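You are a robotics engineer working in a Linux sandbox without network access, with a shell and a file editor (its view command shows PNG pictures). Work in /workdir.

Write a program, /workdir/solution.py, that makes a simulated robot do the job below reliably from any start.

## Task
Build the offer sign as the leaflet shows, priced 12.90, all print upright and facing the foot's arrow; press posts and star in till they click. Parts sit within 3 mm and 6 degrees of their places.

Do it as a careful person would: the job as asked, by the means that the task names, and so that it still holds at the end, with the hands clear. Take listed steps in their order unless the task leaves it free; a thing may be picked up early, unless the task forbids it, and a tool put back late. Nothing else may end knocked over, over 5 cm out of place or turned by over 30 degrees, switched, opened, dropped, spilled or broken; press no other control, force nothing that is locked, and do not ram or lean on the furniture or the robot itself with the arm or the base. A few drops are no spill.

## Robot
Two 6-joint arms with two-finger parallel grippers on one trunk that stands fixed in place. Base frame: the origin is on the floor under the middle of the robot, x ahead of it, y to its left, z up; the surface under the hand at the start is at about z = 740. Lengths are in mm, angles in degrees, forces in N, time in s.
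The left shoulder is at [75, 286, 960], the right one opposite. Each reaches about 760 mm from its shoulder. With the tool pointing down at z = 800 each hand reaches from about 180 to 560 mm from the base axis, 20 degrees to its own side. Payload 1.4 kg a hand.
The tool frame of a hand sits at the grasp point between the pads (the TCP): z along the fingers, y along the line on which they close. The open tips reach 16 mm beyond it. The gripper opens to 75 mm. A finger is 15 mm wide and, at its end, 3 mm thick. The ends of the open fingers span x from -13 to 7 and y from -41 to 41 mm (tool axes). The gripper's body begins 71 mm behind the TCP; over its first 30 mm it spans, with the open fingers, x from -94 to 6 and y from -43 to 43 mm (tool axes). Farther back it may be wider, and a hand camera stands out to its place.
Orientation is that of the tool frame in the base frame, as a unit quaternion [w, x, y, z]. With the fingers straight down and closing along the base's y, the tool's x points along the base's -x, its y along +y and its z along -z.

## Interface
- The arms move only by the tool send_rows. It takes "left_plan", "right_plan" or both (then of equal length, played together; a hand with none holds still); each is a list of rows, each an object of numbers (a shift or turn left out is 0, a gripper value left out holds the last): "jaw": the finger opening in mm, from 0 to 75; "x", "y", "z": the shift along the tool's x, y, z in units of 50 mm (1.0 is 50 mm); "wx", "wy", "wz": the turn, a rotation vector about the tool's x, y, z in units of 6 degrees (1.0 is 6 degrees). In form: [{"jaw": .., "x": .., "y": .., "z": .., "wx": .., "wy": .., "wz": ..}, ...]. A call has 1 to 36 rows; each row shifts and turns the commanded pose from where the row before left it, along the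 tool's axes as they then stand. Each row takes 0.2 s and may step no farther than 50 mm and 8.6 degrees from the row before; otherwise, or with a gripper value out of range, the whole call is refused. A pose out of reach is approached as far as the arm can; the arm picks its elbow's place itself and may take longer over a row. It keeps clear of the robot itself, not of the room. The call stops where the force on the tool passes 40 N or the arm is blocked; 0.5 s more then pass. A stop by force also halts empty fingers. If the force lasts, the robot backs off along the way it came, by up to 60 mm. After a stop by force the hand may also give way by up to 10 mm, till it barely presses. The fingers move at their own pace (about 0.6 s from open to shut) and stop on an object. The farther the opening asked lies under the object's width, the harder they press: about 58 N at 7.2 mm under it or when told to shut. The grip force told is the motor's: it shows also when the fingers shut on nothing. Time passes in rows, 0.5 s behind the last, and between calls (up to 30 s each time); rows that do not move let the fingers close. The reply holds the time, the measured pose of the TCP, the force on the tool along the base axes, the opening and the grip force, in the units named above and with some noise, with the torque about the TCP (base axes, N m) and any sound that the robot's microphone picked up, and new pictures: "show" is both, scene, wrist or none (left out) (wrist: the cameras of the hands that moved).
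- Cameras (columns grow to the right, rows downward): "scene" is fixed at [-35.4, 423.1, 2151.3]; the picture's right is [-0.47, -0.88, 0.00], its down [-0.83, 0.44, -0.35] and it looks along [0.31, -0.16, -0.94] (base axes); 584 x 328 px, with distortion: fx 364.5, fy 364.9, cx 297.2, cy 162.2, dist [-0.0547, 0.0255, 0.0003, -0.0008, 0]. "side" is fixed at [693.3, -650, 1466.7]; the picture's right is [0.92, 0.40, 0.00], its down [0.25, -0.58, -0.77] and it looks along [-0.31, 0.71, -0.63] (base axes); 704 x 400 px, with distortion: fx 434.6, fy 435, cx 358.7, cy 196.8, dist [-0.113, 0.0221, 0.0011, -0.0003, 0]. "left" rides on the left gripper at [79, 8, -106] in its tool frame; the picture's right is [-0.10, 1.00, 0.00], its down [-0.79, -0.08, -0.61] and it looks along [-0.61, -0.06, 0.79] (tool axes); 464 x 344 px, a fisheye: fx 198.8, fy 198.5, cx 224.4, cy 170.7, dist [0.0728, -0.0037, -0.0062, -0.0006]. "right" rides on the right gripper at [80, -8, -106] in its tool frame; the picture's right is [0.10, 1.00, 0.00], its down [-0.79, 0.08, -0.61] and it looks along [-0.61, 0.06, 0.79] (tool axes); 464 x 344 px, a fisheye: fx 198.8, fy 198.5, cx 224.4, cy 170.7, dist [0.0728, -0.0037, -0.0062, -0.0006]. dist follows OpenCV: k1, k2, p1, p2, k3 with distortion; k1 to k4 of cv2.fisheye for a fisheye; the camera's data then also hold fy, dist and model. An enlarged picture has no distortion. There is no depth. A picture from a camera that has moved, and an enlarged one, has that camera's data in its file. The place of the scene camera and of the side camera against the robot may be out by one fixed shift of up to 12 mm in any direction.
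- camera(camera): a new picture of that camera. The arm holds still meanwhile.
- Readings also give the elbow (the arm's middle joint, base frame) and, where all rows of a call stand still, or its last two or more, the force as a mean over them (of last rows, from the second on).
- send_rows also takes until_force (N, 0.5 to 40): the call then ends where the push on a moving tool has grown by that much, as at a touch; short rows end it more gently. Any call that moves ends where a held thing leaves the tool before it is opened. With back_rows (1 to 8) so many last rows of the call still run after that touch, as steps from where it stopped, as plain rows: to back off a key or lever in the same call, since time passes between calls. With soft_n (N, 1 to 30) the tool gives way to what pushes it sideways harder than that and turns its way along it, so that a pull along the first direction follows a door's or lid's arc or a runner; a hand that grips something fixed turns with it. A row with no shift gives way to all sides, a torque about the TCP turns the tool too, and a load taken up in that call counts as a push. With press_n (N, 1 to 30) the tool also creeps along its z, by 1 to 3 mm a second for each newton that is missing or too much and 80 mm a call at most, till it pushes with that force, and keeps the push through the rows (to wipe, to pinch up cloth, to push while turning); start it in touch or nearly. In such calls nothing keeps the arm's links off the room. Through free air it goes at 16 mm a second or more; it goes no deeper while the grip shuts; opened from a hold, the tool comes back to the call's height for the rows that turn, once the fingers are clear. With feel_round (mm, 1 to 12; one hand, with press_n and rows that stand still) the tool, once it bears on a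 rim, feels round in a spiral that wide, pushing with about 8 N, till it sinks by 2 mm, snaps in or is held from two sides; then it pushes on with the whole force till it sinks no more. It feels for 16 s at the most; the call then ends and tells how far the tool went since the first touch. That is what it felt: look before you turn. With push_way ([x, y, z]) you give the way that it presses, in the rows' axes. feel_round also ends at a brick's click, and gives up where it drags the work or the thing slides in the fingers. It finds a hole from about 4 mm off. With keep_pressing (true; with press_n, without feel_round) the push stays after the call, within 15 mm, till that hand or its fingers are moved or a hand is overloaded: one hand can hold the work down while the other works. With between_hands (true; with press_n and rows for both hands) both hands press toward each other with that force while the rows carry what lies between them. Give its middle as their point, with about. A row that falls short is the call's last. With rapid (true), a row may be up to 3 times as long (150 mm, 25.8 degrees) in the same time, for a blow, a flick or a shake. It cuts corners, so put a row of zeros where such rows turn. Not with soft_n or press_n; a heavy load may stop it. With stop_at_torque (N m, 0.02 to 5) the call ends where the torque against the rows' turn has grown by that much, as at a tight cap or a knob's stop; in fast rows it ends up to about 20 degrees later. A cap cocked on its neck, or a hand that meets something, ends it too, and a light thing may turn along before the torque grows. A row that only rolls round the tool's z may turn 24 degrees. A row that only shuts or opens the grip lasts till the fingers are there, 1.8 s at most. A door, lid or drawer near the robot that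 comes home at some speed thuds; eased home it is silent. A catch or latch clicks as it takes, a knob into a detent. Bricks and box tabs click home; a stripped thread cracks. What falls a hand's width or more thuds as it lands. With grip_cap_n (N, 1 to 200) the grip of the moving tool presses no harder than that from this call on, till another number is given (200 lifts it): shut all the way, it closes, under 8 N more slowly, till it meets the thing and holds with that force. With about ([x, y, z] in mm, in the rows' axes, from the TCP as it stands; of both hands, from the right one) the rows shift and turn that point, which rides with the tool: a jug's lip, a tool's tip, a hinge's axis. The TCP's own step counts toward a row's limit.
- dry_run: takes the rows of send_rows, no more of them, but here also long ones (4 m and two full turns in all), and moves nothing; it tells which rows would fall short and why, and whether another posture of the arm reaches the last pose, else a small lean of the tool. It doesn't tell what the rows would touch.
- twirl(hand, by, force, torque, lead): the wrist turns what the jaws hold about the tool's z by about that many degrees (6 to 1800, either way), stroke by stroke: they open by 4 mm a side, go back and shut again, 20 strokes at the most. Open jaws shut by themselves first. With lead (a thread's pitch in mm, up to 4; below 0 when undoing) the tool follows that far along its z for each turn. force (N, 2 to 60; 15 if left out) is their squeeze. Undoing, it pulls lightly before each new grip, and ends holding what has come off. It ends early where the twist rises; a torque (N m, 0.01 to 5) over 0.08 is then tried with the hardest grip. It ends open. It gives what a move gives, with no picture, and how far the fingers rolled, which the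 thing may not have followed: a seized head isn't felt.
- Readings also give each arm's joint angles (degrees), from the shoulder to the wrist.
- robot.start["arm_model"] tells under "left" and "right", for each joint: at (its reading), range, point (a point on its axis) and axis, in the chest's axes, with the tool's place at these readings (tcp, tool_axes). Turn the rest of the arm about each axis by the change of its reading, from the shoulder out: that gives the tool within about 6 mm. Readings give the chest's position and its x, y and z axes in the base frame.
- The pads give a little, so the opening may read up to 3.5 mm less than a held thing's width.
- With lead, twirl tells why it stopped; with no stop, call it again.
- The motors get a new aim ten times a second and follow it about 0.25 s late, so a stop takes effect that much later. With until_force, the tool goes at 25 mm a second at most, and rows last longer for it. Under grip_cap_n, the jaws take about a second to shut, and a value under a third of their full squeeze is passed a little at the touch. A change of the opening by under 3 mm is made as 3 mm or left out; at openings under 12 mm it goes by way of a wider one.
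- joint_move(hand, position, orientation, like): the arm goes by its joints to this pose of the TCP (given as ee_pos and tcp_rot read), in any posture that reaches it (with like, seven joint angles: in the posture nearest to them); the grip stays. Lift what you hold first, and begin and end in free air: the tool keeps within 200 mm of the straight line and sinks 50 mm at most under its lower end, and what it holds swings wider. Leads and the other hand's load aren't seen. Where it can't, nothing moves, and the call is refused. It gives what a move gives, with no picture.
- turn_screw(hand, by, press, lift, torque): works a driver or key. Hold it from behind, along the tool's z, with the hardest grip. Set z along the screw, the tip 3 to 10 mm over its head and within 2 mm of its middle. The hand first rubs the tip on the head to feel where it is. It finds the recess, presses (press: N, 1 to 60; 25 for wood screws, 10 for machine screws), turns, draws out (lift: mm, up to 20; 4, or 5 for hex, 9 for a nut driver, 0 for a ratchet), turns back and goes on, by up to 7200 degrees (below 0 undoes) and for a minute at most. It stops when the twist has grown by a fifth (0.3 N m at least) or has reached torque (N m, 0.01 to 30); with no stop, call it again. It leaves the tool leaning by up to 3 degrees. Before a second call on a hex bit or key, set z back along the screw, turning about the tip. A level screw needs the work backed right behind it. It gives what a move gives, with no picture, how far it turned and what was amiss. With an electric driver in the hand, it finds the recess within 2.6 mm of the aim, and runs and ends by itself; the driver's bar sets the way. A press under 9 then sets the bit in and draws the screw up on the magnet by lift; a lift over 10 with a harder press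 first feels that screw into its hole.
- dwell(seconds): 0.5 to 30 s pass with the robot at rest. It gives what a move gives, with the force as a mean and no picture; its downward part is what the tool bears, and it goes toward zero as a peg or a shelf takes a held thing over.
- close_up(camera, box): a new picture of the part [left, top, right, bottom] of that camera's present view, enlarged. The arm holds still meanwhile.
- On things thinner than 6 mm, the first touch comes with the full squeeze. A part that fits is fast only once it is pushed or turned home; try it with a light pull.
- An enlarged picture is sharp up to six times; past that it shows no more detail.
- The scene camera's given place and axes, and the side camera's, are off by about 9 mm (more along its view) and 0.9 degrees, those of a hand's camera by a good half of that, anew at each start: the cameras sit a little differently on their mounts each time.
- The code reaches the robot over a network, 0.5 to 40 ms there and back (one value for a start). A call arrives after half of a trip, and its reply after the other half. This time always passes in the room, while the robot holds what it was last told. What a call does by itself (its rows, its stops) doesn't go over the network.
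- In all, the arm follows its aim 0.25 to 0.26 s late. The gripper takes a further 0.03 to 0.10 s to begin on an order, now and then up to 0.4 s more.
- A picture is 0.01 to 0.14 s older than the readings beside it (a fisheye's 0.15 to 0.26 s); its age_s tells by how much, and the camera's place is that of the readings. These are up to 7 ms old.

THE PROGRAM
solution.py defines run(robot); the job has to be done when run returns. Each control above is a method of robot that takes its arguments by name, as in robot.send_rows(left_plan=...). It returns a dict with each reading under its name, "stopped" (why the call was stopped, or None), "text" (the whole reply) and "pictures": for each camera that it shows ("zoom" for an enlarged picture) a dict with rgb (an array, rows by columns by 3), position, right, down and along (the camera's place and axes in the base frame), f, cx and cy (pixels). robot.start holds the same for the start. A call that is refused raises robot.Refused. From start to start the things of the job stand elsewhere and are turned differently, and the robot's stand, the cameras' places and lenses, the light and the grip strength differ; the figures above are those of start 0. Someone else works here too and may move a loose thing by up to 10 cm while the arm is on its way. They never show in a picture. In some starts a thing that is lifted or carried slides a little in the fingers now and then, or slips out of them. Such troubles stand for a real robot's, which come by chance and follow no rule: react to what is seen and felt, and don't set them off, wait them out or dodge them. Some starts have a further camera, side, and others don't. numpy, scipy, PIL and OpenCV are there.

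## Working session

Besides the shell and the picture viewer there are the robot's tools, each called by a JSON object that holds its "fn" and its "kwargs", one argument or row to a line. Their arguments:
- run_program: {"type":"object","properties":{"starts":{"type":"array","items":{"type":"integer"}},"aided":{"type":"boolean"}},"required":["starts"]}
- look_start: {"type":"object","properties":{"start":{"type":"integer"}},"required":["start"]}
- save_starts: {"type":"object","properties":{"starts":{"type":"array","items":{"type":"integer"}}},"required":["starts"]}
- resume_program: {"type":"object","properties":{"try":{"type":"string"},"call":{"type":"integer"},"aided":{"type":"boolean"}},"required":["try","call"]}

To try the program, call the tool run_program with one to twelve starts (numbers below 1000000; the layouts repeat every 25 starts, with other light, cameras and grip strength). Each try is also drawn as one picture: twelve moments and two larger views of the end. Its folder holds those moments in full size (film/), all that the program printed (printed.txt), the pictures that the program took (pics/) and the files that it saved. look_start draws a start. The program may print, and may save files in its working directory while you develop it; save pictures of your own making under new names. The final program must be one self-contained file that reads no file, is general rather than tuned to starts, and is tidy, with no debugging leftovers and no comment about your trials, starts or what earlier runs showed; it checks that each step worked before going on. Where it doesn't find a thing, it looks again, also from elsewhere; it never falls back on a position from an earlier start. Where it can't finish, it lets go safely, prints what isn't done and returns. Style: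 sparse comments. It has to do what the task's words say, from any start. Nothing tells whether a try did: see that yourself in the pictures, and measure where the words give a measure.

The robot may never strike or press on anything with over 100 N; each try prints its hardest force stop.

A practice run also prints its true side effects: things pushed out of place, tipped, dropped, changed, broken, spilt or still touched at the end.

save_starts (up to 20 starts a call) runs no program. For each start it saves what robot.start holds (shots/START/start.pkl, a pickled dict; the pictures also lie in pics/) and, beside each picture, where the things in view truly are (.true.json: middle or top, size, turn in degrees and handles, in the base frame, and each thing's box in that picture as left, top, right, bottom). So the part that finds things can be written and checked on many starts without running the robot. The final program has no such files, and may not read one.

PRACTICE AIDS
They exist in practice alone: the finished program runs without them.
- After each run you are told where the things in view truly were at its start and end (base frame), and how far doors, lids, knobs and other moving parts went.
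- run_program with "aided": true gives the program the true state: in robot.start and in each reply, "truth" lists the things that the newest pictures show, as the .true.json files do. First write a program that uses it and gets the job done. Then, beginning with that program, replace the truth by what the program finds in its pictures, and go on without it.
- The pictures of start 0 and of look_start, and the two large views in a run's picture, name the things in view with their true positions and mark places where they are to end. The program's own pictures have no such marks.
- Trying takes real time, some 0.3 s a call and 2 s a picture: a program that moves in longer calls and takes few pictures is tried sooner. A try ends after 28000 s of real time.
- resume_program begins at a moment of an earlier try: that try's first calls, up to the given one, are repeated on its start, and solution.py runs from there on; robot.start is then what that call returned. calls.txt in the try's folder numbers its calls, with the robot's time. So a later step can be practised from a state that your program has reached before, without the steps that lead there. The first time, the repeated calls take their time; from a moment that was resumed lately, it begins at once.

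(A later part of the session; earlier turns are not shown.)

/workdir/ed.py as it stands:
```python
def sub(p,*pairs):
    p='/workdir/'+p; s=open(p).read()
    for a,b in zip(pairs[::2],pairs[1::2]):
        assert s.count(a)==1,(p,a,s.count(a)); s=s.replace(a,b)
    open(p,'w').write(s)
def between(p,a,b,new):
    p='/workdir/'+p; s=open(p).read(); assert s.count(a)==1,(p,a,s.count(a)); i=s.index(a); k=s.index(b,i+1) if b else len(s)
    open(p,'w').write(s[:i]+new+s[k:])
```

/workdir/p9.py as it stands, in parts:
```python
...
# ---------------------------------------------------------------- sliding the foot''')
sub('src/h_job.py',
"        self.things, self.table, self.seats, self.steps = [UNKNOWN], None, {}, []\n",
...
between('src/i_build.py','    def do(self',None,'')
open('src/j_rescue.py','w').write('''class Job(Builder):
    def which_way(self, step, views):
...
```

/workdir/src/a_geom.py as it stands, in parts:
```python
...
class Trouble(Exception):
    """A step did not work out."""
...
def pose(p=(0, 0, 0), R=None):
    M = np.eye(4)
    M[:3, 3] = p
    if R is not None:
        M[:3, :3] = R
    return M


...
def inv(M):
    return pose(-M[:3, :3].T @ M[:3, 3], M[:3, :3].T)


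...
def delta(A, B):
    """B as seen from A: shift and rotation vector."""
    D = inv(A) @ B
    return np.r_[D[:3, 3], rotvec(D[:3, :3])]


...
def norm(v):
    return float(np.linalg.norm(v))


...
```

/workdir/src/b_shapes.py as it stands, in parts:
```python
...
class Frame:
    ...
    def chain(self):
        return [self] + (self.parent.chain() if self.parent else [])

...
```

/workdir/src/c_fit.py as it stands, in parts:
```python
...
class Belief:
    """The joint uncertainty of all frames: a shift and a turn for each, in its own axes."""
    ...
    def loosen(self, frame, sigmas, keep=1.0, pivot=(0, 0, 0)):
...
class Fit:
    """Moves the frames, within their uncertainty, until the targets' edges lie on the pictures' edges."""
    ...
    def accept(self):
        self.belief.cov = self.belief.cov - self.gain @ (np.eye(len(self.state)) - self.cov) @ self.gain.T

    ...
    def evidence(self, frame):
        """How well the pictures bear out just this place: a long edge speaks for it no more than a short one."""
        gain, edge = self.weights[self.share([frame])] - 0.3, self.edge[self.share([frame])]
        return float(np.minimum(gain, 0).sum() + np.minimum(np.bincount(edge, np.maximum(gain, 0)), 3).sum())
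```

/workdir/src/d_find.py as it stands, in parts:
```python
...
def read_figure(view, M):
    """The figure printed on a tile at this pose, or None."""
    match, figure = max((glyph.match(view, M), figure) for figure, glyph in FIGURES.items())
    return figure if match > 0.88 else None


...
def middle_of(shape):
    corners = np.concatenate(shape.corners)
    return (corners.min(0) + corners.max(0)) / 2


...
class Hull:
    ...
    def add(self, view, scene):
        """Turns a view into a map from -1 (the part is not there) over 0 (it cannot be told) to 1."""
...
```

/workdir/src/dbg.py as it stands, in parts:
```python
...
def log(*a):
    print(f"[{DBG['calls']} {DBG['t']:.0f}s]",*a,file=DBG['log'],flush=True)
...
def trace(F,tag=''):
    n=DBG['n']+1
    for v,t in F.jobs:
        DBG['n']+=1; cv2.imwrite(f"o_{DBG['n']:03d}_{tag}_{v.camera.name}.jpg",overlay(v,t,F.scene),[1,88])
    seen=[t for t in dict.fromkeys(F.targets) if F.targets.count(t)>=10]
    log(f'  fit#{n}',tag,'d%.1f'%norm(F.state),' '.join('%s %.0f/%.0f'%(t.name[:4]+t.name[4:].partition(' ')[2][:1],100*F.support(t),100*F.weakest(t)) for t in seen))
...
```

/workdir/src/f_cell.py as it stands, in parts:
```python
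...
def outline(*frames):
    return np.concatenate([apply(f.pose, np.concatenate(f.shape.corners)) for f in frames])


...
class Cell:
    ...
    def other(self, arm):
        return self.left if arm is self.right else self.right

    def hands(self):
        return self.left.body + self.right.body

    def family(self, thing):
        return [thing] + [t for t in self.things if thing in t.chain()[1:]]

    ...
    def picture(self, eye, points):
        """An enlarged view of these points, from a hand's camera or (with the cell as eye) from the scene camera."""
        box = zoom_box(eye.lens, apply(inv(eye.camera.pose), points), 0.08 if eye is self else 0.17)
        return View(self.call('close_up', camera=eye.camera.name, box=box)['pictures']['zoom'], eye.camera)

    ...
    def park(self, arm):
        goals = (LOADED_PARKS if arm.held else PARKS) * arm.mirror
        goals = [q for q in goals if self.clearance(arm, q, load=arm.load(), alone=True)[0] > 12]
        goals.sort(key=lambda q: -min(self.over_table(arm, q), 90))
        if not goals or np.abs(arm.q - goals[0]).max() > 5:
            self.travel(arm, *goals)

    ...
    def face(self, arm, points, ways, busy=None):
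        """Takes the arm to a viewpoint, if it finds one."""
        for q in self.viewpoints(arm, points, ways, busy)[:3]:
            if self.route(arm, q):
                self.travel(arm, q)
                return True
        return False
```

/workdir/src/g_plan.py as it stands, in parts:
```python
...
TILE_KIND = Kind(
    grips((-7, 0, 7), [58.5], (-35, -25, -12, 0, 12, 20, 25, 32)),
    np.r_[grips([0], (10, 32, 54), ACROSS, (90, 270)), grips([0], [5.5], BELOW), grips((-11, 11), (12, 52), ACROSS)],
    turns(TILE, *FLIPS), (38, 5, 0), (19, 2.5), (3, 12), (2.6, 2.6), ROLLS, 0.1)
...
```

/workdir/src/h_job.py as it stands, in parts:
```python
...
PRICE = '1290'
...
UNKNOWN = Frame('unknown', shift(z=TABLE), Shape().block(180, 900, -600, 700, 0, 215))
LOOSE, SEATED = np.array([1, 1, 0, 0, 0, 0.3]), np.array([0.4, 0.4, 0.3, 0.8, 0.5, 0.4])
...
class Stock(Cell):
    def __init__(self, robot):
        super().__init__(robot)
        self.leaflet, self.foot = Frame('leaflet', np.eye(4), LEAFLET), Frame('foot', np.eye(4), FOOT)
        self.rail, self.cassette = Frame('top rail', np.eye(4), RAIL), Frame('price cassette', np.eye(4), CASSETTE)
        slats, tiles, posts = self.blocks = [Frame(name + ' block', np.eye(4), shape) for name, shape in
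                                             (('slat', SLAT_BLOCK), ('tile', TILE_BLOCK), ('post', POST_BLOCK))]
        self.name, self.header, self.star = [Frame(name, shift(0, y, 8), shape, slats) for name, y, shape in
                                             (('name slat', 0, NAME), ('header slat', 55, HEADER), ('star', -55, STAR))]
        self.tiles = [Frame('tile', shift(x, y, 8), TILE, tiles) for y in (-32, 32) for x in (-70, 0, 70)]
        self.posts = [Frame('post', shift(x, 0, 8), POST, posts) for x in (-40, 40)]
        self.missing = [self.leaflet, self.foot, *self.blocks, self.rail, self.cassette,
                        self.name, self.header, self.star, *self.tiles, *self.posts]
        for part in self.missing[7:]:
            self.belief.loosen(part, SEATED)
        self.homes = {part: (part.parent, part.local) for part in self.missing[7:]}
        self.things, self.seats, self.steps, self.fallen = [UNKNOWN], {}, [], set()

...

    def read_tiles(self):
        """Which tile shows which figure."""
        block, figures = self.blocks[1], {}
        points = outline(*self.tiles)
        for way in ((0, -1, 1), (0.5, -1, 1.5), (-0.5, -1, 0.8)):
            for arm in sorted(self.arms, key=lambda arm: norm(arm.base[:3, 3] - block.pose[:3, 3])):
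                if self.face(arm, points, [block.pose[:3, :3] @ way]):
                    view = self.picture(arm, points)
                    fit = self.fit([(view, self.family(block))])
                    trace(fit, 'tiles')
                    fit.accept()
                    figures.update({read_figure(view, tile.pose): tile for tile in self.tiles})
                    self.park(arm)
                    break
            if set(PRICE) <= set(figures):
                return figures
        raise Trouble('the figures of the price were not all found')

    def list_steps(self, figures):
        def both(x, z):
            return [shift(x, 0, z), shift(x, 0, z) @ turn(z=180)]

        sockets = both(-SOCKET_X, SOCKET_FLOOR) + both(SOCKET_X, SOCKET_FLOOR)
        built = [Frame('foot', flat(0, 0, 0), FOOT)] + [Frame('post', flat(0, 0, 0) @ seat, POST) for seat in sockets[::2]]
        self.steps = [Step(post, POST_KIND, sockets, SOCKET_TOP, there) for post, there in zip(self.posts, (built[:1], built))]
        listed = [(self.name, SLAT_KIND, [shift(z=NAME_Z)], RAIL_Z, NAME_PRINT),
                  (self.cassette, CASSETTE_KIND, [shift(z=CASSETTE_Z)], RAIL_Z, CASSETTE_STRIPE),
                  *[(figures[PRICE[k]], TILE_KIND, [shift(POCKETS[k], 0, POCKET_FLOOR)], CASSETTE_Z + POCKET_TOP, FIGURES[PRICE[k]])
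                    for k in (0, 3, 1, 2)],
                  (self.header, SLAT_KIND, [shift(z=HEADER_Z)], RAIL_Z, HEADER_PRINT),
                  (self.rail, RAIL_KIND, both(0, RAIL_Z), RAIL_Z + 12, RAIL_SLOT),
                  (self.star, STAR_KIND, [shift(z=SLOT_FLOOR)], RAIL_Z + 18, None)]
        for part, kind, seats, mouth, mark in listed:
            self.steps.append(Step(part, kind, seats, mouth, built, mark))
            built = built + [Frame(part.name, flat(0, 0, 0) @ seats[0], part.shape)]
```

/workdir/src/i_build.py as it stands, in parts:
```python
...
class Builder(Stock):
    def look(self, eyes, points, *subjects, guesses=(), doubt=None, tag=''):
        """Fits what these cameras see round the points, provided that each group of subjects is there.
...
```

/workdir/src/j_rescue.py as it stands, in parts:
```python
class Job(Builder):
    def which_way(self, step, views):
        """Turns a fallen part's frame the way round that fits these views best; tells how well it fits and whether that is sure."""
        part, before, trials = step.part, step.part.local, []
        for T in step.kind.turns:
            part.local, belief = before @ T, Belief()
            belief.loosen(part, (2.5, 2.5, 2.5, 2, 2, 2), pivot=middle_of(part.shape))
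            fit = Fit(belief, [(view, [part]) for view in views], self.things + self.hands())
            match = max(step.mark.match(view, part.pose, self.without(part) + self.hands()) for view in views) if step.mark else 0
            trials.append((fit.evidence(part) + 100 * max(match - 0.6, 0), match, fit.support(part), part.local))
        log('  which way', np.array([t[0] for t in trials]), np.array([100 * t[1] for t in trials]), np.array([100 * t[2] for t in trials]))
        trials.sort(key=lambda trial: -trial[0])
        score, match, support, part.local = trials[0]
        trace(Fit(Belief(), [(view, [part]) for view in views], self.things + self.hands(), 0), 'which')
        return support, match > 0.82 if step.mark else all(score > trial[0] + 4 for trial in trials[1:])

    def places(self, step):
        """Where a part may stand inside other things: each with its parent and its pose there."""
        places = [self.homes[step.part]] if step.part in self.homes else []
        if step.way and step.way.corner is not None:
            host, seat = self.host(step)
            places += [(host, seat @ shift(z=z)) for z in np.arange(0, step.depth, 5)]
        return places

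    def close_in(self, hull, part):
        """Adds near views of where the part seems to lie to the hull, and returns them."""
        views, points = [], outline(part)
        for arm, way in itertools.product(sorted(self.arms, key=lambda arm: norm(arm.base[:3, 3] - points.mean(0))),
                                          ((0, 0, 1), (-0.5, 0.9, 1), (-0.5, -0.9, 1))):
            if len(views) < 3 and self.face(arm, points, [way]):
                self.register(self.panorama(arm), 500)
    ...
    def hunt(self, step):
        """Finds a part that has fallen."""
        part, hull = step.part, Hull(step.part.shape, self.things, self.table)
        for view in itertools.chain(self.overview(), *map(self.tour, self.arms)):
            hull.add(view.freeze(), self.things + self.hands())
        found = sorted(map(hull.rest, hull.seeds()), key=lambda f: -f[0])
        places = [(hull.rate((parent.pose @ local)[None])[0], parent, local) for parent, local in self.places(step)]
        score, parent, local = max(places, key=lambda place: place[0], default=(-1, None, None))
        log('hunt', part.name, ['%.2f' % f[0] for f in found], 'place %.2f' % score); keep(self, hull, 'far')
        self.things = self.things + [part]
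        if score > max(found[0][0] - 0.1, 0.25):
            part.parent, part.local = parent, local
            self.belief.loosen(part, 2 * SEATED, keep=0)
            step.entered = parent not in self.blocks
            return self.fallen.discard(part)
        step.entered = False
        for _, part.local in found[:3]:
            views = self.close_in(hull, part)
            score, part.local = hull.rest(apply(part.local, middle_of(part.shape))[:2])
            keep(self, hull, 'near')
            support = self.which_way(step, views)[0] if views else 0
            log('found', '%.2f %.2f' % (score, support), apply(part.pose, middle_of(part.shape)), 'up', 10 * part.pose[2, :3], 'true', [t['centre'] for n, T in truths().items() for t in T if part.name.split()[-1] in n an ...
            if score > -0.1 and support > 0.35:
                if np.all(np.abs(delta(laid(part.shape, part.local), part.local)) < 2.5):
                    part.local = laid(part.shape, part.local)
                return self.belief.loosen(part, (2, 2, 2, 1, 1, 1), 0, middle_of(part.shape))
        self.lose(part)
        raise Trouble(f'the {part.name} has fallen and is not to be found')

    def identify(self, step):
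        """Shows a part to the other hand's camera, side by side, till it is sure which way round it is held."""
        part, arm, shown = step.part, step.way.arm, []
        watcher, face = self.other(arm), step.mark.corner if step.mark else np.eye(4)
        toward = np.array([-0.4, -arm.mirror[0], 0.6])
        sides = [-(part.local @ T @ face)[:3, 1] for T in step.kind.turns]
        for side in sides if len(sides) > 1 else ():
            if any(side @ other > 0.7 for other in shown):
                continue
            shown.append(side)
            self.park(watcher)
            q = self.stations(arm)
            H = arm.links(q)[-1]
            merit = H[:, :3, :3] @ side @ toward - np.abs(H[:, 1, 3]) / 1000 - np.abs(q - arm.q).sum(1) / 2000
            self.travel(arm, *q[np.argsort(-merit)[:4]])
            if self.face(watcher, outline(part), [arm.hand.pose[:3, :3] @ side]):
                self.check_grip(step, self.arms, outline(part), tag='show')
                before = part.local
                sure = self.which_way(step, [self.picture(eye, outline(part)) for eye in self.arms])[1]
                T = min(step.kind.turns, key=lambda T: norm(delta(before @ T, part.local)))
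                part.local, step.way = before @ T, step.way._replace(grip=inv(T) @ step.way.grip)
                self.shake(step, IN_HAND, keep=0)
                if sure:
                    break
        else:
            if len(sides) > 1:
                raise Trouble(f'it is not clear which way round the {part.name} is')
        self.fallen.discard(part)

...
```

```bash
cd /workdir; cat src/c_fit.py src/e_arm.py | cut -c1-200; cat lg.sh ed.py
```

```text
# ---------------------------------------------------------------- fitting shapes to pictures

COLOURS = [None, 'dark', 'yellow', 'red', 'orange', 'white', 'wood']


def ramp(v, lo, hi):
    return np.clip((v - lo) / (hi - lo), 0, 1)


def colour_masks(rgb):
    """How much each pixel looks like each colour, judged against the teal of the table."""
    smooth = cv2.GaussianBlur(rgb.astype(np.float32), (0, 0), 0.8)
    red, green, blue = np.log(smooth + 10).transpose(2, 0, 1)
    a, b, v = red - green, blue - green, smooth.max(2)
    teal = (a < -0.11) & (a > -0.5) & (np.abs(b) < 0.15) & (v > 55)
    if teal.mean() > 0.04:
        a, b, v = a - np.median(a[teal]) - 0.22, b - np.median(b[teal]) + 0.02, v / np.median(v[teal])
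    else:
        v = v / 140
    strong = ramp(-b, 0.45, 0.65)
    return {'table': ramp(-a, 0.11, 0.16) * ramp(b, -0.2, -0.12) * ramp(v, 0.35, 0.5),
            'dark': ramp(-v, -0.85, -0.68) * ramp(b, -0.25, -0.15) * np.maximum(ramp(a, -0.18, -0.12), ramp(-v, -0.5, -0.35)),
            'yellow': strong * ramp(-a, -0.42, -0.3),
            'orange': strong * ramp(a, 0.28, 0.38) * (1 - ramp(a, 0.65, 0.8) * ramp(b, -0.9, -0.7)),
            'red': ramp(a, 0.35, 0.55) * ramp(b, -0.8, -0.6),
            'wood': ramp(a, 0.06, 0.12) * ramp(-a, -0.42, -0.32) * ramp(-b, 0.12, 0.19) * ramp(b, -0.7, -0.55),
            'white': ramp(a, -0.13, -0.06) * ramp(-a, -0.18, -0.11) * ramp(b, -0.25, -0.17) * ramp(v, 0.6, 0.8)}


class View:
    """An enlarged (pinhole) picture and the frame of the camera that took it."""

    def __init__(self, picture, camera):
        self.rgb, self.camera = np.ascontiguousarray(picture['rgb']), camera
        self.f, self.centre = picture['f'], np.array([picture['cx'], picture['cy']]) - 0.5
        self.size = np.array(self.rgb.shape[1::-1])
        smooth = cv2.GaussianBlur(self.rgb.astype(np.float32), (0, 0), 0.8)
        self.tone = 60 * np.log(smooth + 25)
        self.masks = {}

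    def project(self, P):
        d = apply(inv(self.camera.pose), P)
        return d[..., :2] / np.maximum(d[..., 2:], 1e-3) * self.f + self.centre, d[..., 2]

    def rays(self, uv):
        d = np.c_[(uv - self.centre) / self.f, np.ones(len(uv))] @ self.camera.pose[:3, :3].T
        return d / np.linalg.norm(d, axis=1)[:, None]

    def inside(self, uv, margin=2):
        return np.all((uv > margin) & (uv < self.size - 1 - margin), axis=-1)

    def freeze(self):
        """Keeps the camera's pose, as the arm is going to move on."""
        self.camera = Frame(self.camera.name, self.camera.pose)
        return self

    def mask(self, colour):
        if not self.masks:
            self.masks = colour_masks(self.rgb)
        return self.masks[colour]


def sample(image, uv):
    uv = uv.astype(np.float32)
    return cv2.remap(image, uv[..., 0], uv[..., 1], cv2.INTER_LINEAR, borderMode=cv2.BORDER_REPLICATE)


def cast(origin, rays, frames):
    """For each ray: how far it goes, and the frame's number and the colour of the solid that it meets."""
    depth, owner, colour = np.full(len(rays), np.inf), np.full(len(rays), -1), np.zeros(len(rays), int)
    for i, frame in enumerate(frames):
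        M = inv(frame.pose)
        o, d = apply(M, origin), rays @ M[:3, :3].T
        for planes, corners, name in zip(frame.shape.planes, frame.shape.corners, frame.shape.colours):
            middle = corners.mean(0)
            off = middle - o
            radius2 = ((corners - middle) ** 2).sum(1).max()
            near = np.flatnonzero(off @ off - np.maximum(d @ off, 0) ** 2 < radius2)
            if not len(near):
                continue
            slope = planes[:, :3] @ d[near].T
            t = -(planes[:, :3] @ o + planes[:, 3])[:, None] / np.where(np.abs(slope) < 1e-9, 1e-9, slope)
            enter, leave = np.where(slope < 0, t, -np.inf).max(0), np.where(slope >= 0, t, np.inf).min(0)
            hit = (enter < leave - 0.05) & (enter > 0) & (enter < depth[near])
            depth[near[hit]], owner[near[hit]], colour[near[hit]] = enter[hit], i, COLOURS.index(name)
    return depth, owner, colour


class Edges:
    """Points on the visible edges of some frames in one view, with the picture's profile across each."""

    def __init__(self, view, targets, scene, free, gap):
        self.view = view
        eye = view.camera.pose[:3, 3]
        P, D, who, axis, edge = [], [], [], [], []
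        for i, frame in enumerate(targets):
            ends = apply(frame.pose, frame.shape.edges)
            uv, z = view.project(ends)
            length = np.linalg.norm(ends[:, 1] - ends[:, 0], axis=1)
            pixels = np.where(z.min(1) > 20, np.linalg.norm(uv[:, 1] - uv[:, 0], axis=1), length * view.f / 80)
            count = np.where(pixels > 4, np.clip(np.maximum(pixels / gap, np.minimum(pixels / 5, 4)), 1, 300), 0).astype(int)
            k = np.repeat(np.arange(len(ends)), count)
            t = (np.arange(len(k)) - np.repeat(np.cumsum(count) - count, count) + 0.5) / count[k]
            margin = np.minimum(0.3, 2.5 / np.maximum(pixels[k], 1))
            along = ends[k, 1] - ends[k, 0]
            P.append(ends[k, 0] + (margin + t * (1 - 2 * margin))[:, None] * along)
            D.append(along / length[k, None])
            who.append(np.full(len(k), i))
            axis.append(np.abs(along @ frame.pose[:3, :3]).argmax(1))
            edge.append(k)
        P, D, who, axis, edge = map(np.concatenate, (P, D, who, axis, edge))
        uv, z = view.project(P)
        keep = (z > 20) & view.inside(uv, 4)
        P, D, who, axis, edge, uv = (a[keep] for a in (P, D, who, axis, edge, uv))
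        tangent = view.project(P + 0.1 * D)[0] - uv
        tangent /= np.linalg.norm(tangent, axis=1)[:, None] + 1e-12
        normal = tangent[:, ::-1] * [1, -1]
        rays = view.rays(np.r_[uv, uv - 2 * normal, uv + 2 * normal])
        depth, owner, colour = [a.reshape(3, -1) for a in cast(eye, rays, scene)]
        distance = np.linalg.norm(P - eye, axis=1)
        own = owner == np.array([scene.index(f) for f in targets])[who]
        keep = (depth[0] > distance - 0.7) & np.all(own[1:] | (depth[1:] > distance - 6), axis=0)
        self.P, self.who, self.uv, self.normal, self.tangent = P[keep], who[keep], uv[keep], normal[keep], tangent[keep]
        self.sides = np.where(own[1:], colour[1:], 0)[:, keep]
        self.outside, self.axis, self.edge = ~own[1:, keep], axis[keep], edge[keep]
        self.blur = np.clip(0.35 * view.f / distance[keep], 1, 2.2)  # close up, rounded edges show
        self.J = self.jacobian(targets, free)

    def jacobian(self, targets, free):
        C = self.view.camera.pose
        d = apply(inv(C), self.P)
        g = np.c_[self.normal, -(self.normal * d[:, :2]).sum(1) / d[:, 2]] * self.view.f / d[:, 2:] @ C[:3, :3].T
        J = np.zeros((len(g), 6 * len(free)))
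        for k, frame in enumerate(free):
            sign = np.array([frame in t.chain() for t in targets], float)[self.who] - (frame in self.view.camera.chain())
            M = frame.pose
            J[:, 6 * k:6 * k + 6] = sign[:, None] * np.c_[g @ M[:3, :3], cross(self.P - M[:3, 3], g) @ M[:3, :3] * DEG]
        return J

    def profile(self, reach):
        """How much each pixel across each point looks like that edge (0 to 1), and the raw contrast there."""
        offsets = np.arange(-reach - 3, reach + 4)
        uv = self.uv[:, None] + offsets[None, :, None] * self.normal[:, None]
        rows = [sample(self.view.tone, uv + t * self.tangent[:, None]) for t in (-2.5, 0, 2.5)]
        mean = sum(rows) / 3
        across = np.linalg.norm(mean[:, 4:-2] - mean[:, 2:-4], axis=2) / 2
        askew = np.linalg.norm(rows[2] - rows[0], axis=2)[:, 3:-3] / 5
        peak = (across >= maximum_filter1d(across, 3, axis=1)) & self.view.inside(uv[:, 3:-3], 1)
        contrast = np.maximum(across - 1.5 * askew, 0)
        score = peak * contrast ** 2 / (contrast ** 2 + 2.5)
        for index in np.unique(self.sides[self.sides > 0]):
            match = sample(self.view.mask(COLOURS[index]), uv)
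            for side, (here, there) in enumerate([(match[:, 1:-5], match[:, 5:-1]), (match[:, 5:-1], match[:, 1:-5])]):
                rows = self.sides[side] == index
                score[rows] *= 0.25 + 0.75 * here[rows]
                rows &= self.outside[1 - side]
                score[rows] *= 1 - 0.4 * there[rows]
        return score, across


class Belief:
    """The joint uncertainty of all frames: a shift and a turn for each, in its own axes."""

    def __init__(self):
        self.frames, self.cov = [], np.zeros((0, 0))

    def slots(self, frames):
        return np.concatenate([6 * self.frames.index(f) + np.arange(6) for f in frames])

    def loosen(self, frame, sigmas, keep=1.0, pivot=(0, 0, 0)):
        if frame not in self.frames:
            self.frames.append(frame)
            self.cov = np.pad(self.cov, (0, 6))
        k = self.slots([frame])
        self.cov[k] *= keep
        self.cov[:, k] *= keep
        modes = np.diag(np.array(sigmas, float))
        modes[:3, 3:] = cross(np.array(pivot, float), modes[3:, 3:] * DEG).T
        self.cov[np.ix_(k, k)] += modes @ modes.T


class Fit:
    """Moves the frames, within their uncertainty, until the targets' edges lie on the pictures' edges."""

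    def __init__(self, belief, jobs, scene, tries=300):
        self.belief, self.jobs, self.scene = belief, jobs, scene
        involved = [f for view, targets in jobs for t in [view.camera, *targets] for f in t.chain()]
        self.free = [f for f in belief.frames if f in involved]
        k = belief.slots(self.free)
        variance, axes = np.linalg.eigh(belief.cov[np.ix_(k, k)])
        sigma, axes = np.sqrt(variance[variance > 1e-6]), axes[:, variance > 1e-6]
        self.root, self.gain = axes * sigma, belief.cov[:, k] @ axes / sigma
        self.means, self.state = [f.local for f in belief.frames], np.zeros(len(sigma))
        if tries:
            self.search(tries)
        for width in (2.5, 1.5, 1.0):
            self.refine(width)

    def collect(self, gap):
        self.sets = [Edges(view, targets, self.scene, self.free, gap) for view, targets in self.jobs]
        self.targets = [targets[i] for e, (_, targets) in zip(self.sets, self.jobs) for i in e.who]
        self.axis = np.concatenate([e.axis for e in self.sets])
        self.edge = np.concatenate([e.edge * len(self.sets) + k for k, e in enumerate(self.sets)])
        return np.concatenate([e.J for e in self.sets]) @ self.root

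    def profiles(self, reach):
        return [np.concatenate(a) for a in zip(*[e.profile(reach) for e in self.sets if len(e.P)])]

    def move(self, state):
        self.state = state
        for frame, mean, d in zip(self.belief.frames, self.means, (self.gain @ state).reshape(-1, 6)):
            frame.local = mean @ nudge(d)

    def undo(self):
        self.move(0 * self.state)

    def accept(self):
        self.belief.cov = self.belief.cov - self.gain @ (np.eye(len(self.state)) - self.cov) @ self.gain.T

    def search(self, tries):
        J = self.collect(13)
        if len(J) < 6:
            return
        effect, axes = np.linalg.eigh(J.T @ J)
        axes = axes[:, effect >= min(1.0, effect[-1])]
        J = (J @ axes).astype(np.float32)
        reach = int(np.clip(3 * np.percentile(np.linalg.norm(J, axis=1), 85) + 4, 8, 90))
        score = self.profiles(reach)[0]
        x = np.arange(-reach, reach + 1, dtype=np.float32)
        H = np.random.default_rng(0).normal(size=(tries, J.shape[1])) * np.linspace(0, 1.7, tries)[:, None] ** 0.5

        def cells():
            return np.arange(len(J)) * len(x) + np.clip(np.rint(H.astype(np.float32) @ J.T), -reach, reach).astype(int) + reach

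        for width, share in ((reach / 6, 1), (reach / 10, 1), (3, 0.3), (2, 0.3), (1.3, 1)):
            width = max(width, 1.3)
            kernel = np.exp(-0.5 * ((x[:, None] - x) / width) ** 2)
            mass = (score @ kernel).astype(np.float32)
            pull = (((score * x) @ kernel - mass * x) / (mass + 0.3)).astype(np.float32).ravel()
            gain = np.linalg.inv(J.T @ J * (0.125 / width ** 2) + np.eye(J.shape[1]))
            for _ in range(5):
                H = H + (pull[cells()] @ J * (0.25 / width ** 2) - H) @ gain
            merit = np.minimum(mass, 1).ravel()[cells()].sum(1) - 0.7 * (H * H).sum(1)
            H = H[np.argsort(-merit)[:max(1, int(len(H) * share))]]
        self.move(axes @ H[0])

    def refine(self, width, reach=8):
        J = self.collect(8)
        self.cov, self.weights = np.eye(len(self.state)), np.zeros(len(J))
        if not len(J):
            return
        score, across = self.profiles(reach)
        left, right = np.roll(across, 1, axis=1), np.roll(across, -1, axis=1)
        x = np.arange(-reach, reach + 1) + np.clip((right - left) / (2 * (2 * across - left - right) + 1e-9), -0.5, 0.5)
        rows, d, blur = np.arange(len(J)), np.zeros(J.shape[1]), np.concatenate([e.blur for e in self.sets])
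        for _ in range(6):
            miss = x - (J @ d)[:, None]
            likely = score * np.exp(-0.5 * (miss / (width * blur[:, None])) ** 2)
            best = likely.argmax(1)
            self.weights = likely[rows, best]
            weighted = J.T * self.weights * 0.5 / blur ** 2
            self.cov = np.linalg.inv(weighted @ J + np.eye(len(d)))
            d = d + self.cov @ (weighted @ miss[rows, best] - self.state - d)
        self.move(self.state + d)

    def share(self, frames):
        return np.array([t in frames for t in self.targets], bool)

    def support(self, *frames):
        """The share of these frames' edge points that the pictures bear out; next to none if few are in view."""
        w = self.weights[self.share(frames)]
        return float(w.sum() / (len(w) + 4))

    def weakest(self, *frames):
        """The same for the edges along each axis, the least; a thing slid along one axis still fits that one."""
        groups = [self.weights[self.share(frames) & (self.axis == k)] for k in range(3)]
        return min([self.support(*frames)] + [(w.sum() + 4) / (len(w) + 4) for w in groups])

    def evidence(self, frame):
        """How well the pictures bear out just this place: a long edge speaks for it no more than a short one."""
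        gain, edge = self.weights[self.share([frame])] - 0.3, self.edge[self.share([frame])]
        return float(np.minimum(gain, 0).sum() + np.minimum(np.bincount(edge, np.maximum(gain, 0)), 3).sum())
# ---------------------------------------------------------------- the arms

LINKS = [((0, 0, 0), 2), ((20, 0, 0), 1), ((0, 0, 264), 1), ((-60, 0, 245), 1), ((0, 0, 74), 0), ((0, 0, 0), 2)]
GRASP_POINT = shift(44, 0, 166.5)
LOW, HIGH = np.array([-100, -70, 24, -85, -84, -115]), np.array([100, 110, 160, 85, 84, 115])
STIFFNESS = np.array([80, 80, 80, 10, 10, 10]) * DEG
FRICTION = np.array([0.3, 0.75, 0.45, 0.5, 0.5, 0.35])
GIVE = np.array([0.08, 0.09, 0.05, 0.06, 0.06, 0.06])  # the share of a joint's strain that the motor does not read
JOINT_DOUBT = (0.5, 1.0, 1.0, 2.5, 1.6, 3.0)
PLAY = np.array([1.0, 1.0, 1.0, 0.3, 0.3, 0.25])


def spin(axis, angles):
    M = np.tile(np.eye(4), np.shape(angles) + (1, 1))
    i, j = (axis + 1) % 3, (axis + 2) % 3
    M[..., i, i] = M[..., j, j] = np.cos(angles * DEG)
    M[..., j, i], M[..., i, j] = np.sin(angles * DEG), -np.sin(angles * DEG)
    return M


def forward(base, q):
    """The poses of the six links and of the tool, for one posture or many."""
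    poses = [base]
    for k, (offset, axis) in enumerate(LINKS):
        poses.append(poses[-1] @ shift(*offset) @ spin(axis, q[..., k]))
    return poses[1:] + [poses[-1] @ GRASP_POINT]


def inverse(base, G):
    """The posture for one tool pose or many; out of reach, the elbow comes out below its range."""
    W = inv(base) @ G @ inv(GRASP_POINT)
    heading = np.arctan2(W[..., 1, 3], W[..., 0, 3]) / DEG
    W = spin(2, -heading) @ W
    lean = np.arctan2(W[..., 0, 2], W[..., 2, 2]) % (2 * np.pi)
    out, up = W[..., 0, 3] - 20 - 74 * np.sin(lean), W[..., 2, 3] - 74 * np.cos(lean)
    upper, lower = 264, np.hypot(60, 245)
    bend = np.arccos(np.clip((out ** 2 + up ** 2 - upper ** 2 - lower ** 2) / (2 * upper * lower), -1, 1))
    shoulder = np.arctan2(out, up) - np.arctan2(lower * np.sin(bend), upper + lower * np.cos(bend))
    elbow = bend + np.arctan2(60, 245)
    wrist = lean - shoulder - elbow, -np.arcsin(W[..., 1, 2]), np.arctan2(W[..., 1, 0], W[..., 1, 1])
    return np.stack([heading * DEG, shoulder, elbow, *wrist], axis=-1) / DEG


def sag(q):
    """How far the joints give under the arm's weight beyond what the motors read."""
    a = q * DEG
    lean = a[..., 1:4].sum(-1)
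    return np.stack([0 * lean, 0.65 * np.sin(a[..., 1]), 0 * lean, 0.85 * np.sin(lean),
                     0.3 * np.sin(a[..., 4]) * np.cos(lean), 0 * lean], axis=-1)


def room(q):
    """Degrees left to the nearest joint limit."""
    return np.minimum(q - LOW, HIGH - q).min(-1)


def beads(a, b, radius, gap=None):
    count = int(np.ceil(norm(np.subtract(b, a)) / (gap or radius))) + 1
    return np.c_[np.linspace(a, b, count), np.full(count, radius)]


@functools.lru_cache(64)
def hand_beads(opening):
    """Balls that fill the hand, in the tool's axes."""
    rows = [(14, -8, 1.8), (8, -12, 2.2), (1, -17, 2.8), (-7, -24, 3.5), (-16, -32, 5), (-27, -44, 7.5), (-40, -66, 10.5), (-54, -92, 13)]
    balls = [beads((-44, 0, -105), (-44, 0, -165), 31), beads((-82, 0, -100), (-82, 0, -115), 17),
             beads((0, 0, -118), (75, 0, -118), 9, 14), [(88, 4, -118, 19), (88, -4, -118, 19)]]
    for side in (1, -1):
        for z, back, r in rows:
            y = side * (opening / 2 + r + np.clip(-z / 9 - 1, 0, 3))
            balls.append(beads((5.5 - r, y, z), (back + r, y, z), r, max(1.5 * r, 5.5)))
        for y in np.linspace(6, max(opening / 2 + 10, 28), 3):
            balls.append(beads((-9, side * y, -77), (-79, side * y, -77), 17, 24))
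    return np.concatenate(balls)


SHOULDER = beads((0, 0, 0), (0, 0, 90), 48)
LINK_BEADS = {1: beads((0, 0, 130), (0, 0, 264), 44), 2: beads((-45, 0, 20), (-60, 0, 245), 42),
              3: np.array([(0, 0, 30, 45), (-45, 0, 45, 36), (-50, 0, 74, 38)], float)}


@functools.cache
def part_beads(shape):
    balls = []
    for middle, half in shape.boxes:
        r = min(half.min(), 12)
        axes = [np.linspace(r - h, h - r, int(np.ceil((h - r) / 7)) + 1) for h in half]
        balls += [(*(middle + p), r) for p in itertools.product(*axes)]
    return np.array(balls)


def read_pose(reply, side):
    w, x, y, z = reply[side + '_tcp_rot']
    return pose(reply[side + '_ee_pos'], Rotation.from_quat([x, y, z, w]).as_matrix())


def camera_pose(picture):
    axes = np.array([picture['right'], picture['down'], picture['along']], float).T
    return pose(picture['position'], Rotation.from_matrix(axes).as_matrix())


class Arm:
    """One arm: its readings, the chain of frames that tells where the hand truly is, and its motion."""

    def __init__(self, cell, side):
        self.cell, self.side, self.held, self.weight = cell, side, None, 0.0
        self.mirror = np.array([1, 1, 1, 1, 1, 1] if side == 'left' else [-1, 1, 1, 1, -1, -1])
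        start, belief = cell.robot.start, cell.belief
        chest = pose(start['chest position'], np.array(start['chest axes'], float).T)
        self.base = chest @ shift(*start['arm_model'][side]['point'][0][:2])
        self.root, self.joints = Frame('root', self.base), []
        belief.loosen(self.root, (11, 5, 5, 0, 0, 0))
        for (offset, axis), doubt in zip(LINKS, JOINT_DOUBT):
            self.joints.append(Frame('joint', shift(*offset), parent=([self.root] + self.joints)[-1]))
            belief.loosen(self.joints[-1], np.eye(6)[3 + axis] * doubt)
        self.hand = Frame('hand', GRASP_POINT, PALM, self.joints[-1])
        self.fingers = [Frame('finger', np.eye(4), shape, self.hand) for shape in FINGERS]
        self.body = [self.hand, *self.fingers] + [Frame('limb', np.eye(4), *limb) for limb in zip(LIMBS, self.joints[1:])]
        self.aim = read_pose(start, side)
        self.lens = start['pictures'][side]
        self.camera = Frame(side, inv(self.aim) @ camera_pose(self.lens), parent=self.hand)
        belief.loosen(self.camera, (4, 4, 4, 0.4, 0.4, 0.4))
        self.q, self.angles, self.bias, self.lost = np.zeros(6), np.zeros(6), np.zeros(6), True
        self.read(start)

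    def read(self, reply):
        self.reading = read_pose(reply, self.side)
        self.opening, self.force = reply[self.side + '_gripper_width'], np.array(reply[self.side + '_ft_force'])
        q = inverse(self.base, self.reading)
        travel = max(np.abs(q - self.q).max() - 0.25, 0)
        self.q = q
        angles = q + sag(q) - (0 if self.lost else GIVE * (self.lead() - self.bias))
        for joint, (_, axis), change in zip(self.joints, LINKS, angles - self.angles):
            joint.local = joint.local @ spin(axis, change)
        self.angles = angles
        keep = np.exp(-travel / 20)
        self.hand.local = blend(GRASP_POINT, self.hand.local, keep)
        self.cell.belief.loosen(self.hand, PLAY * np.sqrt(1 - keep ** 2), keep)
        for finger, side in zip(self.fingers, (1, -1)):
            finger.local = shift(y=side * self.opening / 2)

    def offsets(self):
        return np.array([rotvec(joint.local[:3, :3] @ spin(axis, -angle)[:3, :3])[axis]
                         for joint, (_, axis), angle in zip(self.joints, LINKS, self.q + sag(self.q))])

    def links(self, q):
        poses = forward(self.root.local, q + sag(q) + self.offsets())
        return poses[:6] + [poses[5] @ self.hand.local]

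    def posture(self, G):
        """The readings at which the hand truly lies at G."""
        q = inverse(self.root.local, G @ inv(self.hand.local) @ GRASP_POINT) - self.offsets()
        return q - sag(q)

    def balls(self, q, opening=None, load=None, shoulder=False):
        """Middles and radii of balls that fill the arm, and a load (shape, pose in the hand), in each posture."""
        groups = {**LINK_BEADS, 6: hand_beads(self.opening if opening is None else opening)}
        if shoulder:
            groups[1] = np.r_[SHOULDER, groups[1]]
        if load:
            balls = part_beads(load[0])
            groups[6] = np.r_[groups[6], np.c_[apply(load[1], balls[:, :3]), balls[:, 3]]]
        links = self.links(np.atleast_2d(q))
        middles = [spread(links[k], balls) for k, balls in groups.items()]
        return np.concatenate(middles, axis=1).astype(np.float32), np.concatenate([b[:, 3] for b in groups.values()])

    def load(self):
        return (self.held.shape, self.held.local) if self.held else None

    def lead(self):
        return inverse(self.base, self.aim) - self.q

    def strain(self, force, point, torque=(0, 0, 0), q=None):
        """How far the aim must lead each joint for the hand to exert a force at a point."""
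        links = self.links(self.q if q is None else q)
        return np.stack([(M[..., :3, axis] * (cross(point - M[..., :3, 3], np.asarray(force, float)) / 1000 + torque)).sum(-1)
                         for M, (_, axis) in zip(links, LINKS)], axis=-1) / STIFFNESS

    def hang(self, q):
        """How far the aim must lead for the arm and its load to rest in a posture."""
        if not self.weight:
            return self.bias
        middle = spread(self.links(q)[-1] @ self.held.local, self.held.shape.boxes[0][0][None])[..., 0, :]
        return self.bias + self.strain(self.weight * EZ, middle, q=q)

    def at_rest(self):
        return forward(self.base, np.clip(self.q + self.hang(self.q), LOW - 2, HIGH + 2))[-1]

    def resync(self):
        """Rows go on from the commanded pose; a joint move to where the hand is makes that pose known."""
        self.aim = self.at_rest()
        x, y, z, w = Rotation.from_matrix(self.aim[:3, :3]).as_quat()
        try:
            self.cell.call('joint_move', hand=self.side, position=self.aim[:3, 3].tolist(), orientation=[w, x, y, z])
        except self.cell.robot.Refused:
            self.aim = self.reading
        self.lost = False

    def send(self, aims, jaw=None):
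        """Plays joint aims, one to a row; the jaws move once the hand is under way."""
        if self.lost:
            self.resync()
        rows, units = [], np.array([50, 50, 50, 6, 6, 6])
        for goal in forward(self.base, np.clip(aims, LOW - [0, 0, 2.5, 2.5, 2.5, 2.5], HIGH + 2.5))[-1]:
            d = delta(self.aim, goal)
            for left in range(int(max(norm(d[:3]) / 48, norm(d[3:]) / 8.3)) + 1, 0, -1):
                d = np.round(delta(self.aim, goal) / left / units, 3)
                rows.append(dict(zip(('x', 'y', 'z', 'wx', 'wy', 'wz'), d.tolist())))
                self.aim = self.aim @ nudge(d * units)
        if jaw is not None:
            rows[(len(rows) - 1) // 3]['jaw'] = float(jaw)
        for k in range(0, len(rows), 36):
            reply = self.cell.call('send_rows', **{self.side + '_plan': rows[k:k + 36]})
            short = max(map(float, re.findall(r'short by ([\d.]+) mm', reply['text'])), default=0)
            self.lost = bool(reply['stopped']) or short > 0
            if self.lost:
                self.aim = self.at_rest()
            if reply['stopped'] or short > 15 or self.lost and k + 36 < len(rows) or 'the other arm' in reply['text']:
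                raise Trouble(f"the {self.side} arm was stopped: {reply['stopped'] or 'out of reach'}")

    def hold(self, rows=1, jaw=None):
        self.send([self.q + self.lead()] * rows, jaw)

    def play(self, points, strains=0, rest=1, jaw=None):
        """Goes through joint readings, one to a row; the aim leads by the joints' friction and by these strains."""
        leads = [np.clip(self.lead() - self.hang(self.q), -FRICTION, FRICTION)]
        for change in np.diff(points, axis=0, prepend=[self.q]):
            leads.append(np.clip(leads[-1] + 3 * change, -FRICTION, FRICTION))
        aims = list(points + self.hang(points) + leads[1:] + strains)
        self.send(aims + aims[-1:] * rest, jaw)
        return leads[-1]

    def follow(self, path, speed=32.0, rest=1, jaw=None, free=True):
        """Goes through joint readings, easing in and out; in free air it learns how far the joints hang."""
        Q = np.vstack([self.q, path])
        Q = np.concatenate([np.linspace(a, b, 2 + int(np.abs(b - a).max()))[k > 0:] for k, (a, b) in enumerate(zip(Q, Q[1:]))])
        tips = forward(self.base, Q)[-1][:, :3, 3]
        lengths = np.maximum(np.linalg.norm(np.diff(tips, axis=0), axis=1), 5 * np.abs(np.diff(Q, axis=0)).max(1))
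        way = np.r_[0, np.cumsum(lengths + 1e-6)]
        count = int(way[-1] / speed + np.sqrt(way[-1] / 12)) + 1
        pace = np.minimum(np.minimum(np.arange(count) + 1, count - np.arange(count)), 4)
        points = np.stack([np.interp(np.cumsum(pace) / pace.sum() * way[-1], way, Q[:, k]) for k in range(6)], axis=1)
        lead = self.play(points, 0, rest, jaw)
        moved = free * (np.abs(lead) > 0.99 * FRICTION) & (np.abs(Q[-1] - Q[0]) > 1.5)
        self.bias = np.clip(self.bias + np.clip(0.5 * (Q[-1] - self.q), -1, 1) * moved, -4, 4)

    def bear(self, strain, rows=3, rest=1):
        """Brings the aim's lead to this strain, from where the joints now stand."""
        aims = list(np.linspace(self.q + self.lead(), self.q + self.hang(self.q) + strain, rows + 1)[1:])
        self.send(aims + aims[-1:] * rest)

    def can_bear(self, strain):
        """An aim that leads by more than this is taken for a blocked arm."""
        here, there = forward(self.base, np.array([self.q, self.q + strain]))[-1]
        return np.abs(strain).max() < 12.4 and norm((there - here)[:3, 3]) < 105

    def relax(self):
        self.bear(0, 2 + int(np.abs(self.lead()).max() / 4))
        self.bear(0, 1)
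#!/bin/bash
# lg.sh RUN [pattern]
grep -E "${2:-==|hover [0-9]|guide|seated \[|click|TROUBLE|!}" runs/$1/log.txt | sed 's/^\[\([0-9]*\) [0-9]*s\]/\1/; s/  */ /g; s/\[ /[/g; s/\] hand \[.*/]/; s/\. \]/]/g' | cut -c1-${W:-140}
def sub(p,*pairs):
    p='/workdir/'+p; s=open(p).read()
    for a,b in zip(pairs[::2],pairs[1::2]):
        assert s.count(a)==1,(p,a,s.count(a)); s=s.replace(a,b)
    open(p,'w').write(s)
def between(p,a,b,new):
    p='/workdir/'+p; s=open(p).read(); assert s.count(a)==1,(p,a,s.count(a)); i=s.index(a); k=s.index(b,i+1) if b else len(s)
    open(p,'w').write(s[:i]+new+s[k:])
```

```bash
cd /workdir; cat > p10.py <<'EOF'
from ed import *
between('src/j_rescue.py','    def which_way','    def places','''    def which_way(self, step, views):
        """The turn of a part's frame that fits these views best, and whether that is sure."""
        part, before, trials = step.part, step.part.local, []
        scene = self.things + self.hands()
        for T in step.kind.turns:
            part.local, belief = before @ T, Belief()
            belief.loosen(part, (2.5, 2.5, 2.5, 2, 2, 2), pivot=middle_of(part.shape))
            fit = Fit(belief, [(view, [part]) for view in views], scene)
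            match = max(step.mark.match(view, part.pose, scene) for view in views) if step.mark else 0
            trials.append((fit.evidence(part) + 100 * max(match - 0.6, 0), match, T))
        log('  which way', np.array([t[0] for t in trials]), np.array([100 * t[1] for t in trials]))
        (score, match, T), *others = sorted(trials, key=lambda trial: -trial[0])
        part.local = before
        return T, match > 0.82 if step.mark else all(score > other[0] + 4 for other in others)

    def check_print(self, step):
        """Looks from either side which way round a part stands; if that stays open, it is settled in the hand."""
        part, points = step.part, outline(step.part)
        for way in ((0, -1, 0.8), (0, 1, 0.8), (0.4, -1, 1.4)):
            arm = self.visit(points, part.pose[:3, :3] @ way)
            if arm:
                self.look([arm], points, self.family(part.chain()[-1]), tag='print')
                T, sure = self.which_way(step, [self.picture(arm, points)])
                if sure:
                    part.local = part.local @ T
                    return
        self.fallen.add(part)

''')
sub('src/j_rescue.py','''            support = self.which_way(step, views)[0] if views else 0
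''','''            if not views:
                continue
            part.local = part.local @ self.which_way(step, views)[0]
            self.belief.loosen(part, (2.5, 2.5, 2.5, 2, 2, 2), 0, middle_of(part.shape))
            fit = self.fit([(view, [part]) for view in views]); trace(fit, 'found')
            support = fit.support(part)
''','''                before = part.local
                sure = self.which_way(step, [self.picture(eye, outline(part)) for eye in self.arms])[1]
                T = min(step.kind.turns, key=lambda T: norm(delta(before @ T, part.local)))
                part.local, step.way = before @ T, step.way._replace(grip=inv(T) @ step.way.grip)
''','''                T, sure = self.which_way(step, [self.picture(eye, outline(part)) for eye in self.arms])
                part.local, step.way = part.local @ T, step.way._replace(grip=inv(T) @ step.way.grip)
''')
between('src/h_job.py','    def read_tiles','    def list_steps','''    def visit(self, points, way):
        """Brings a hand's camera before these points, to see them from about one direction; tells which, or None."""
        for arm in sorted(self.arms, key=lambda arm: norm(arm.base[:3, 3] - points.mean(0))):
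            self.park(self.other(arm))
            if self.face(arm, points, [way]):
                return arm

    def read_tiles(self):
        """Which tile shows which figure."""
        block, figures, points = self.blocks[1], {}, outline(*self.tiles)
        for way in ((0, -1, 1), (0.5, -1, 1.5), (-0.5, -1, 0.8), (0, 1, 1)):
            arm = self.visit(points, block.pose[:3, :3] @ way)
            if arm:
                view = self.picture(arm, points)
                fit = self.fit([(view, self.family(block))])
                trace(fit, 'tiles')
                fit.accept()
                for tile, T in itertools.product(self.tiles, TILE_KIND.turns):
                    figure = read_figure(view, tile.pose @ T)
                    if figure and tile not in figures.values():
                        figures[figure], tile.local = tile, tile.local @ T
            if set(PRICE) <= set(figures):
                return figures
        raise Trouble('the figures of the price were not all found')

''')
sub('src/h_job.py','''        for part in self.missing[7:]:
            self.belief.loosen(part, SEATED)
        self.homes = {part: (part.parent, part.local) for part in self.missing[7:]}
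        self.things, self.seats, self.steps, self.fallen = [UNKNOWN], {}, [], set()''','''        for part in self.missing[7:]:
            self.belief.loosen(part, SEATED)
        self.homes = {part: (part.parent, part.local) for part in self.missing[7:]}
        self.things, self.seats, self.steps, self.fallen = [UNKNOWN], {}, [], set()''')
EOF
python3 p10.py; grep -n "def match" -A3 src/d_find.py | head -5; cat t12.py
```

```text
92:    def match(self, view, M, scene=()):
93-        """How well a view bears out this print on a part at this pose; 1 at best."""
94-        (rows, columns), cell, face = self.grid.shape, self.cell, M @ self.corner
95-        x, z = np.meshgrid(np.arange(-1.5, columns * cell + 2), -np.arange(-1.5, rows * cell + 2))
from ck import *
from mock import show
def job(path):
    j,e,c=load('runs/'+path+'.b64'); j.list_steps(e['figs'])
    for s,d in zip(j.steps,e['st']): s.__dict__.update({k:v for k,v in d.items() if k!='allowed' or len(v)==len(s.rows)})
    return j
if __name__=='__main__':
  for p in sys.argv[1:]:
    j=job(p); print(p,planar(j.foot.pose),j.walls.local[:2,3],[a.offsets().round(1) for a in j.arms],[(a.root.local-a.base)[:3,3].round() for a in j.arms])
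    O=Outlook(j,[])
    O.total(O.exact,j.foot.pose[None],np.zeros(1))
    for st in O.steps:
        off,things,_=O.offers(st)
        print('  ',show(j,st,st.best(j,j.foot.pose,*O.offers(st))),{a.side[0]:(int(np.isfinite(t).sum()),round(float(t.max()),1),round(float(st.merits(a,t,j.foot.pose[None]).max()),1),round(float(st.merits(a,0*np.nan_to_num(t,neginf=0)+12,j.foot.pose[None]).max()),1)) for a,(t,_) in off.items()})
```

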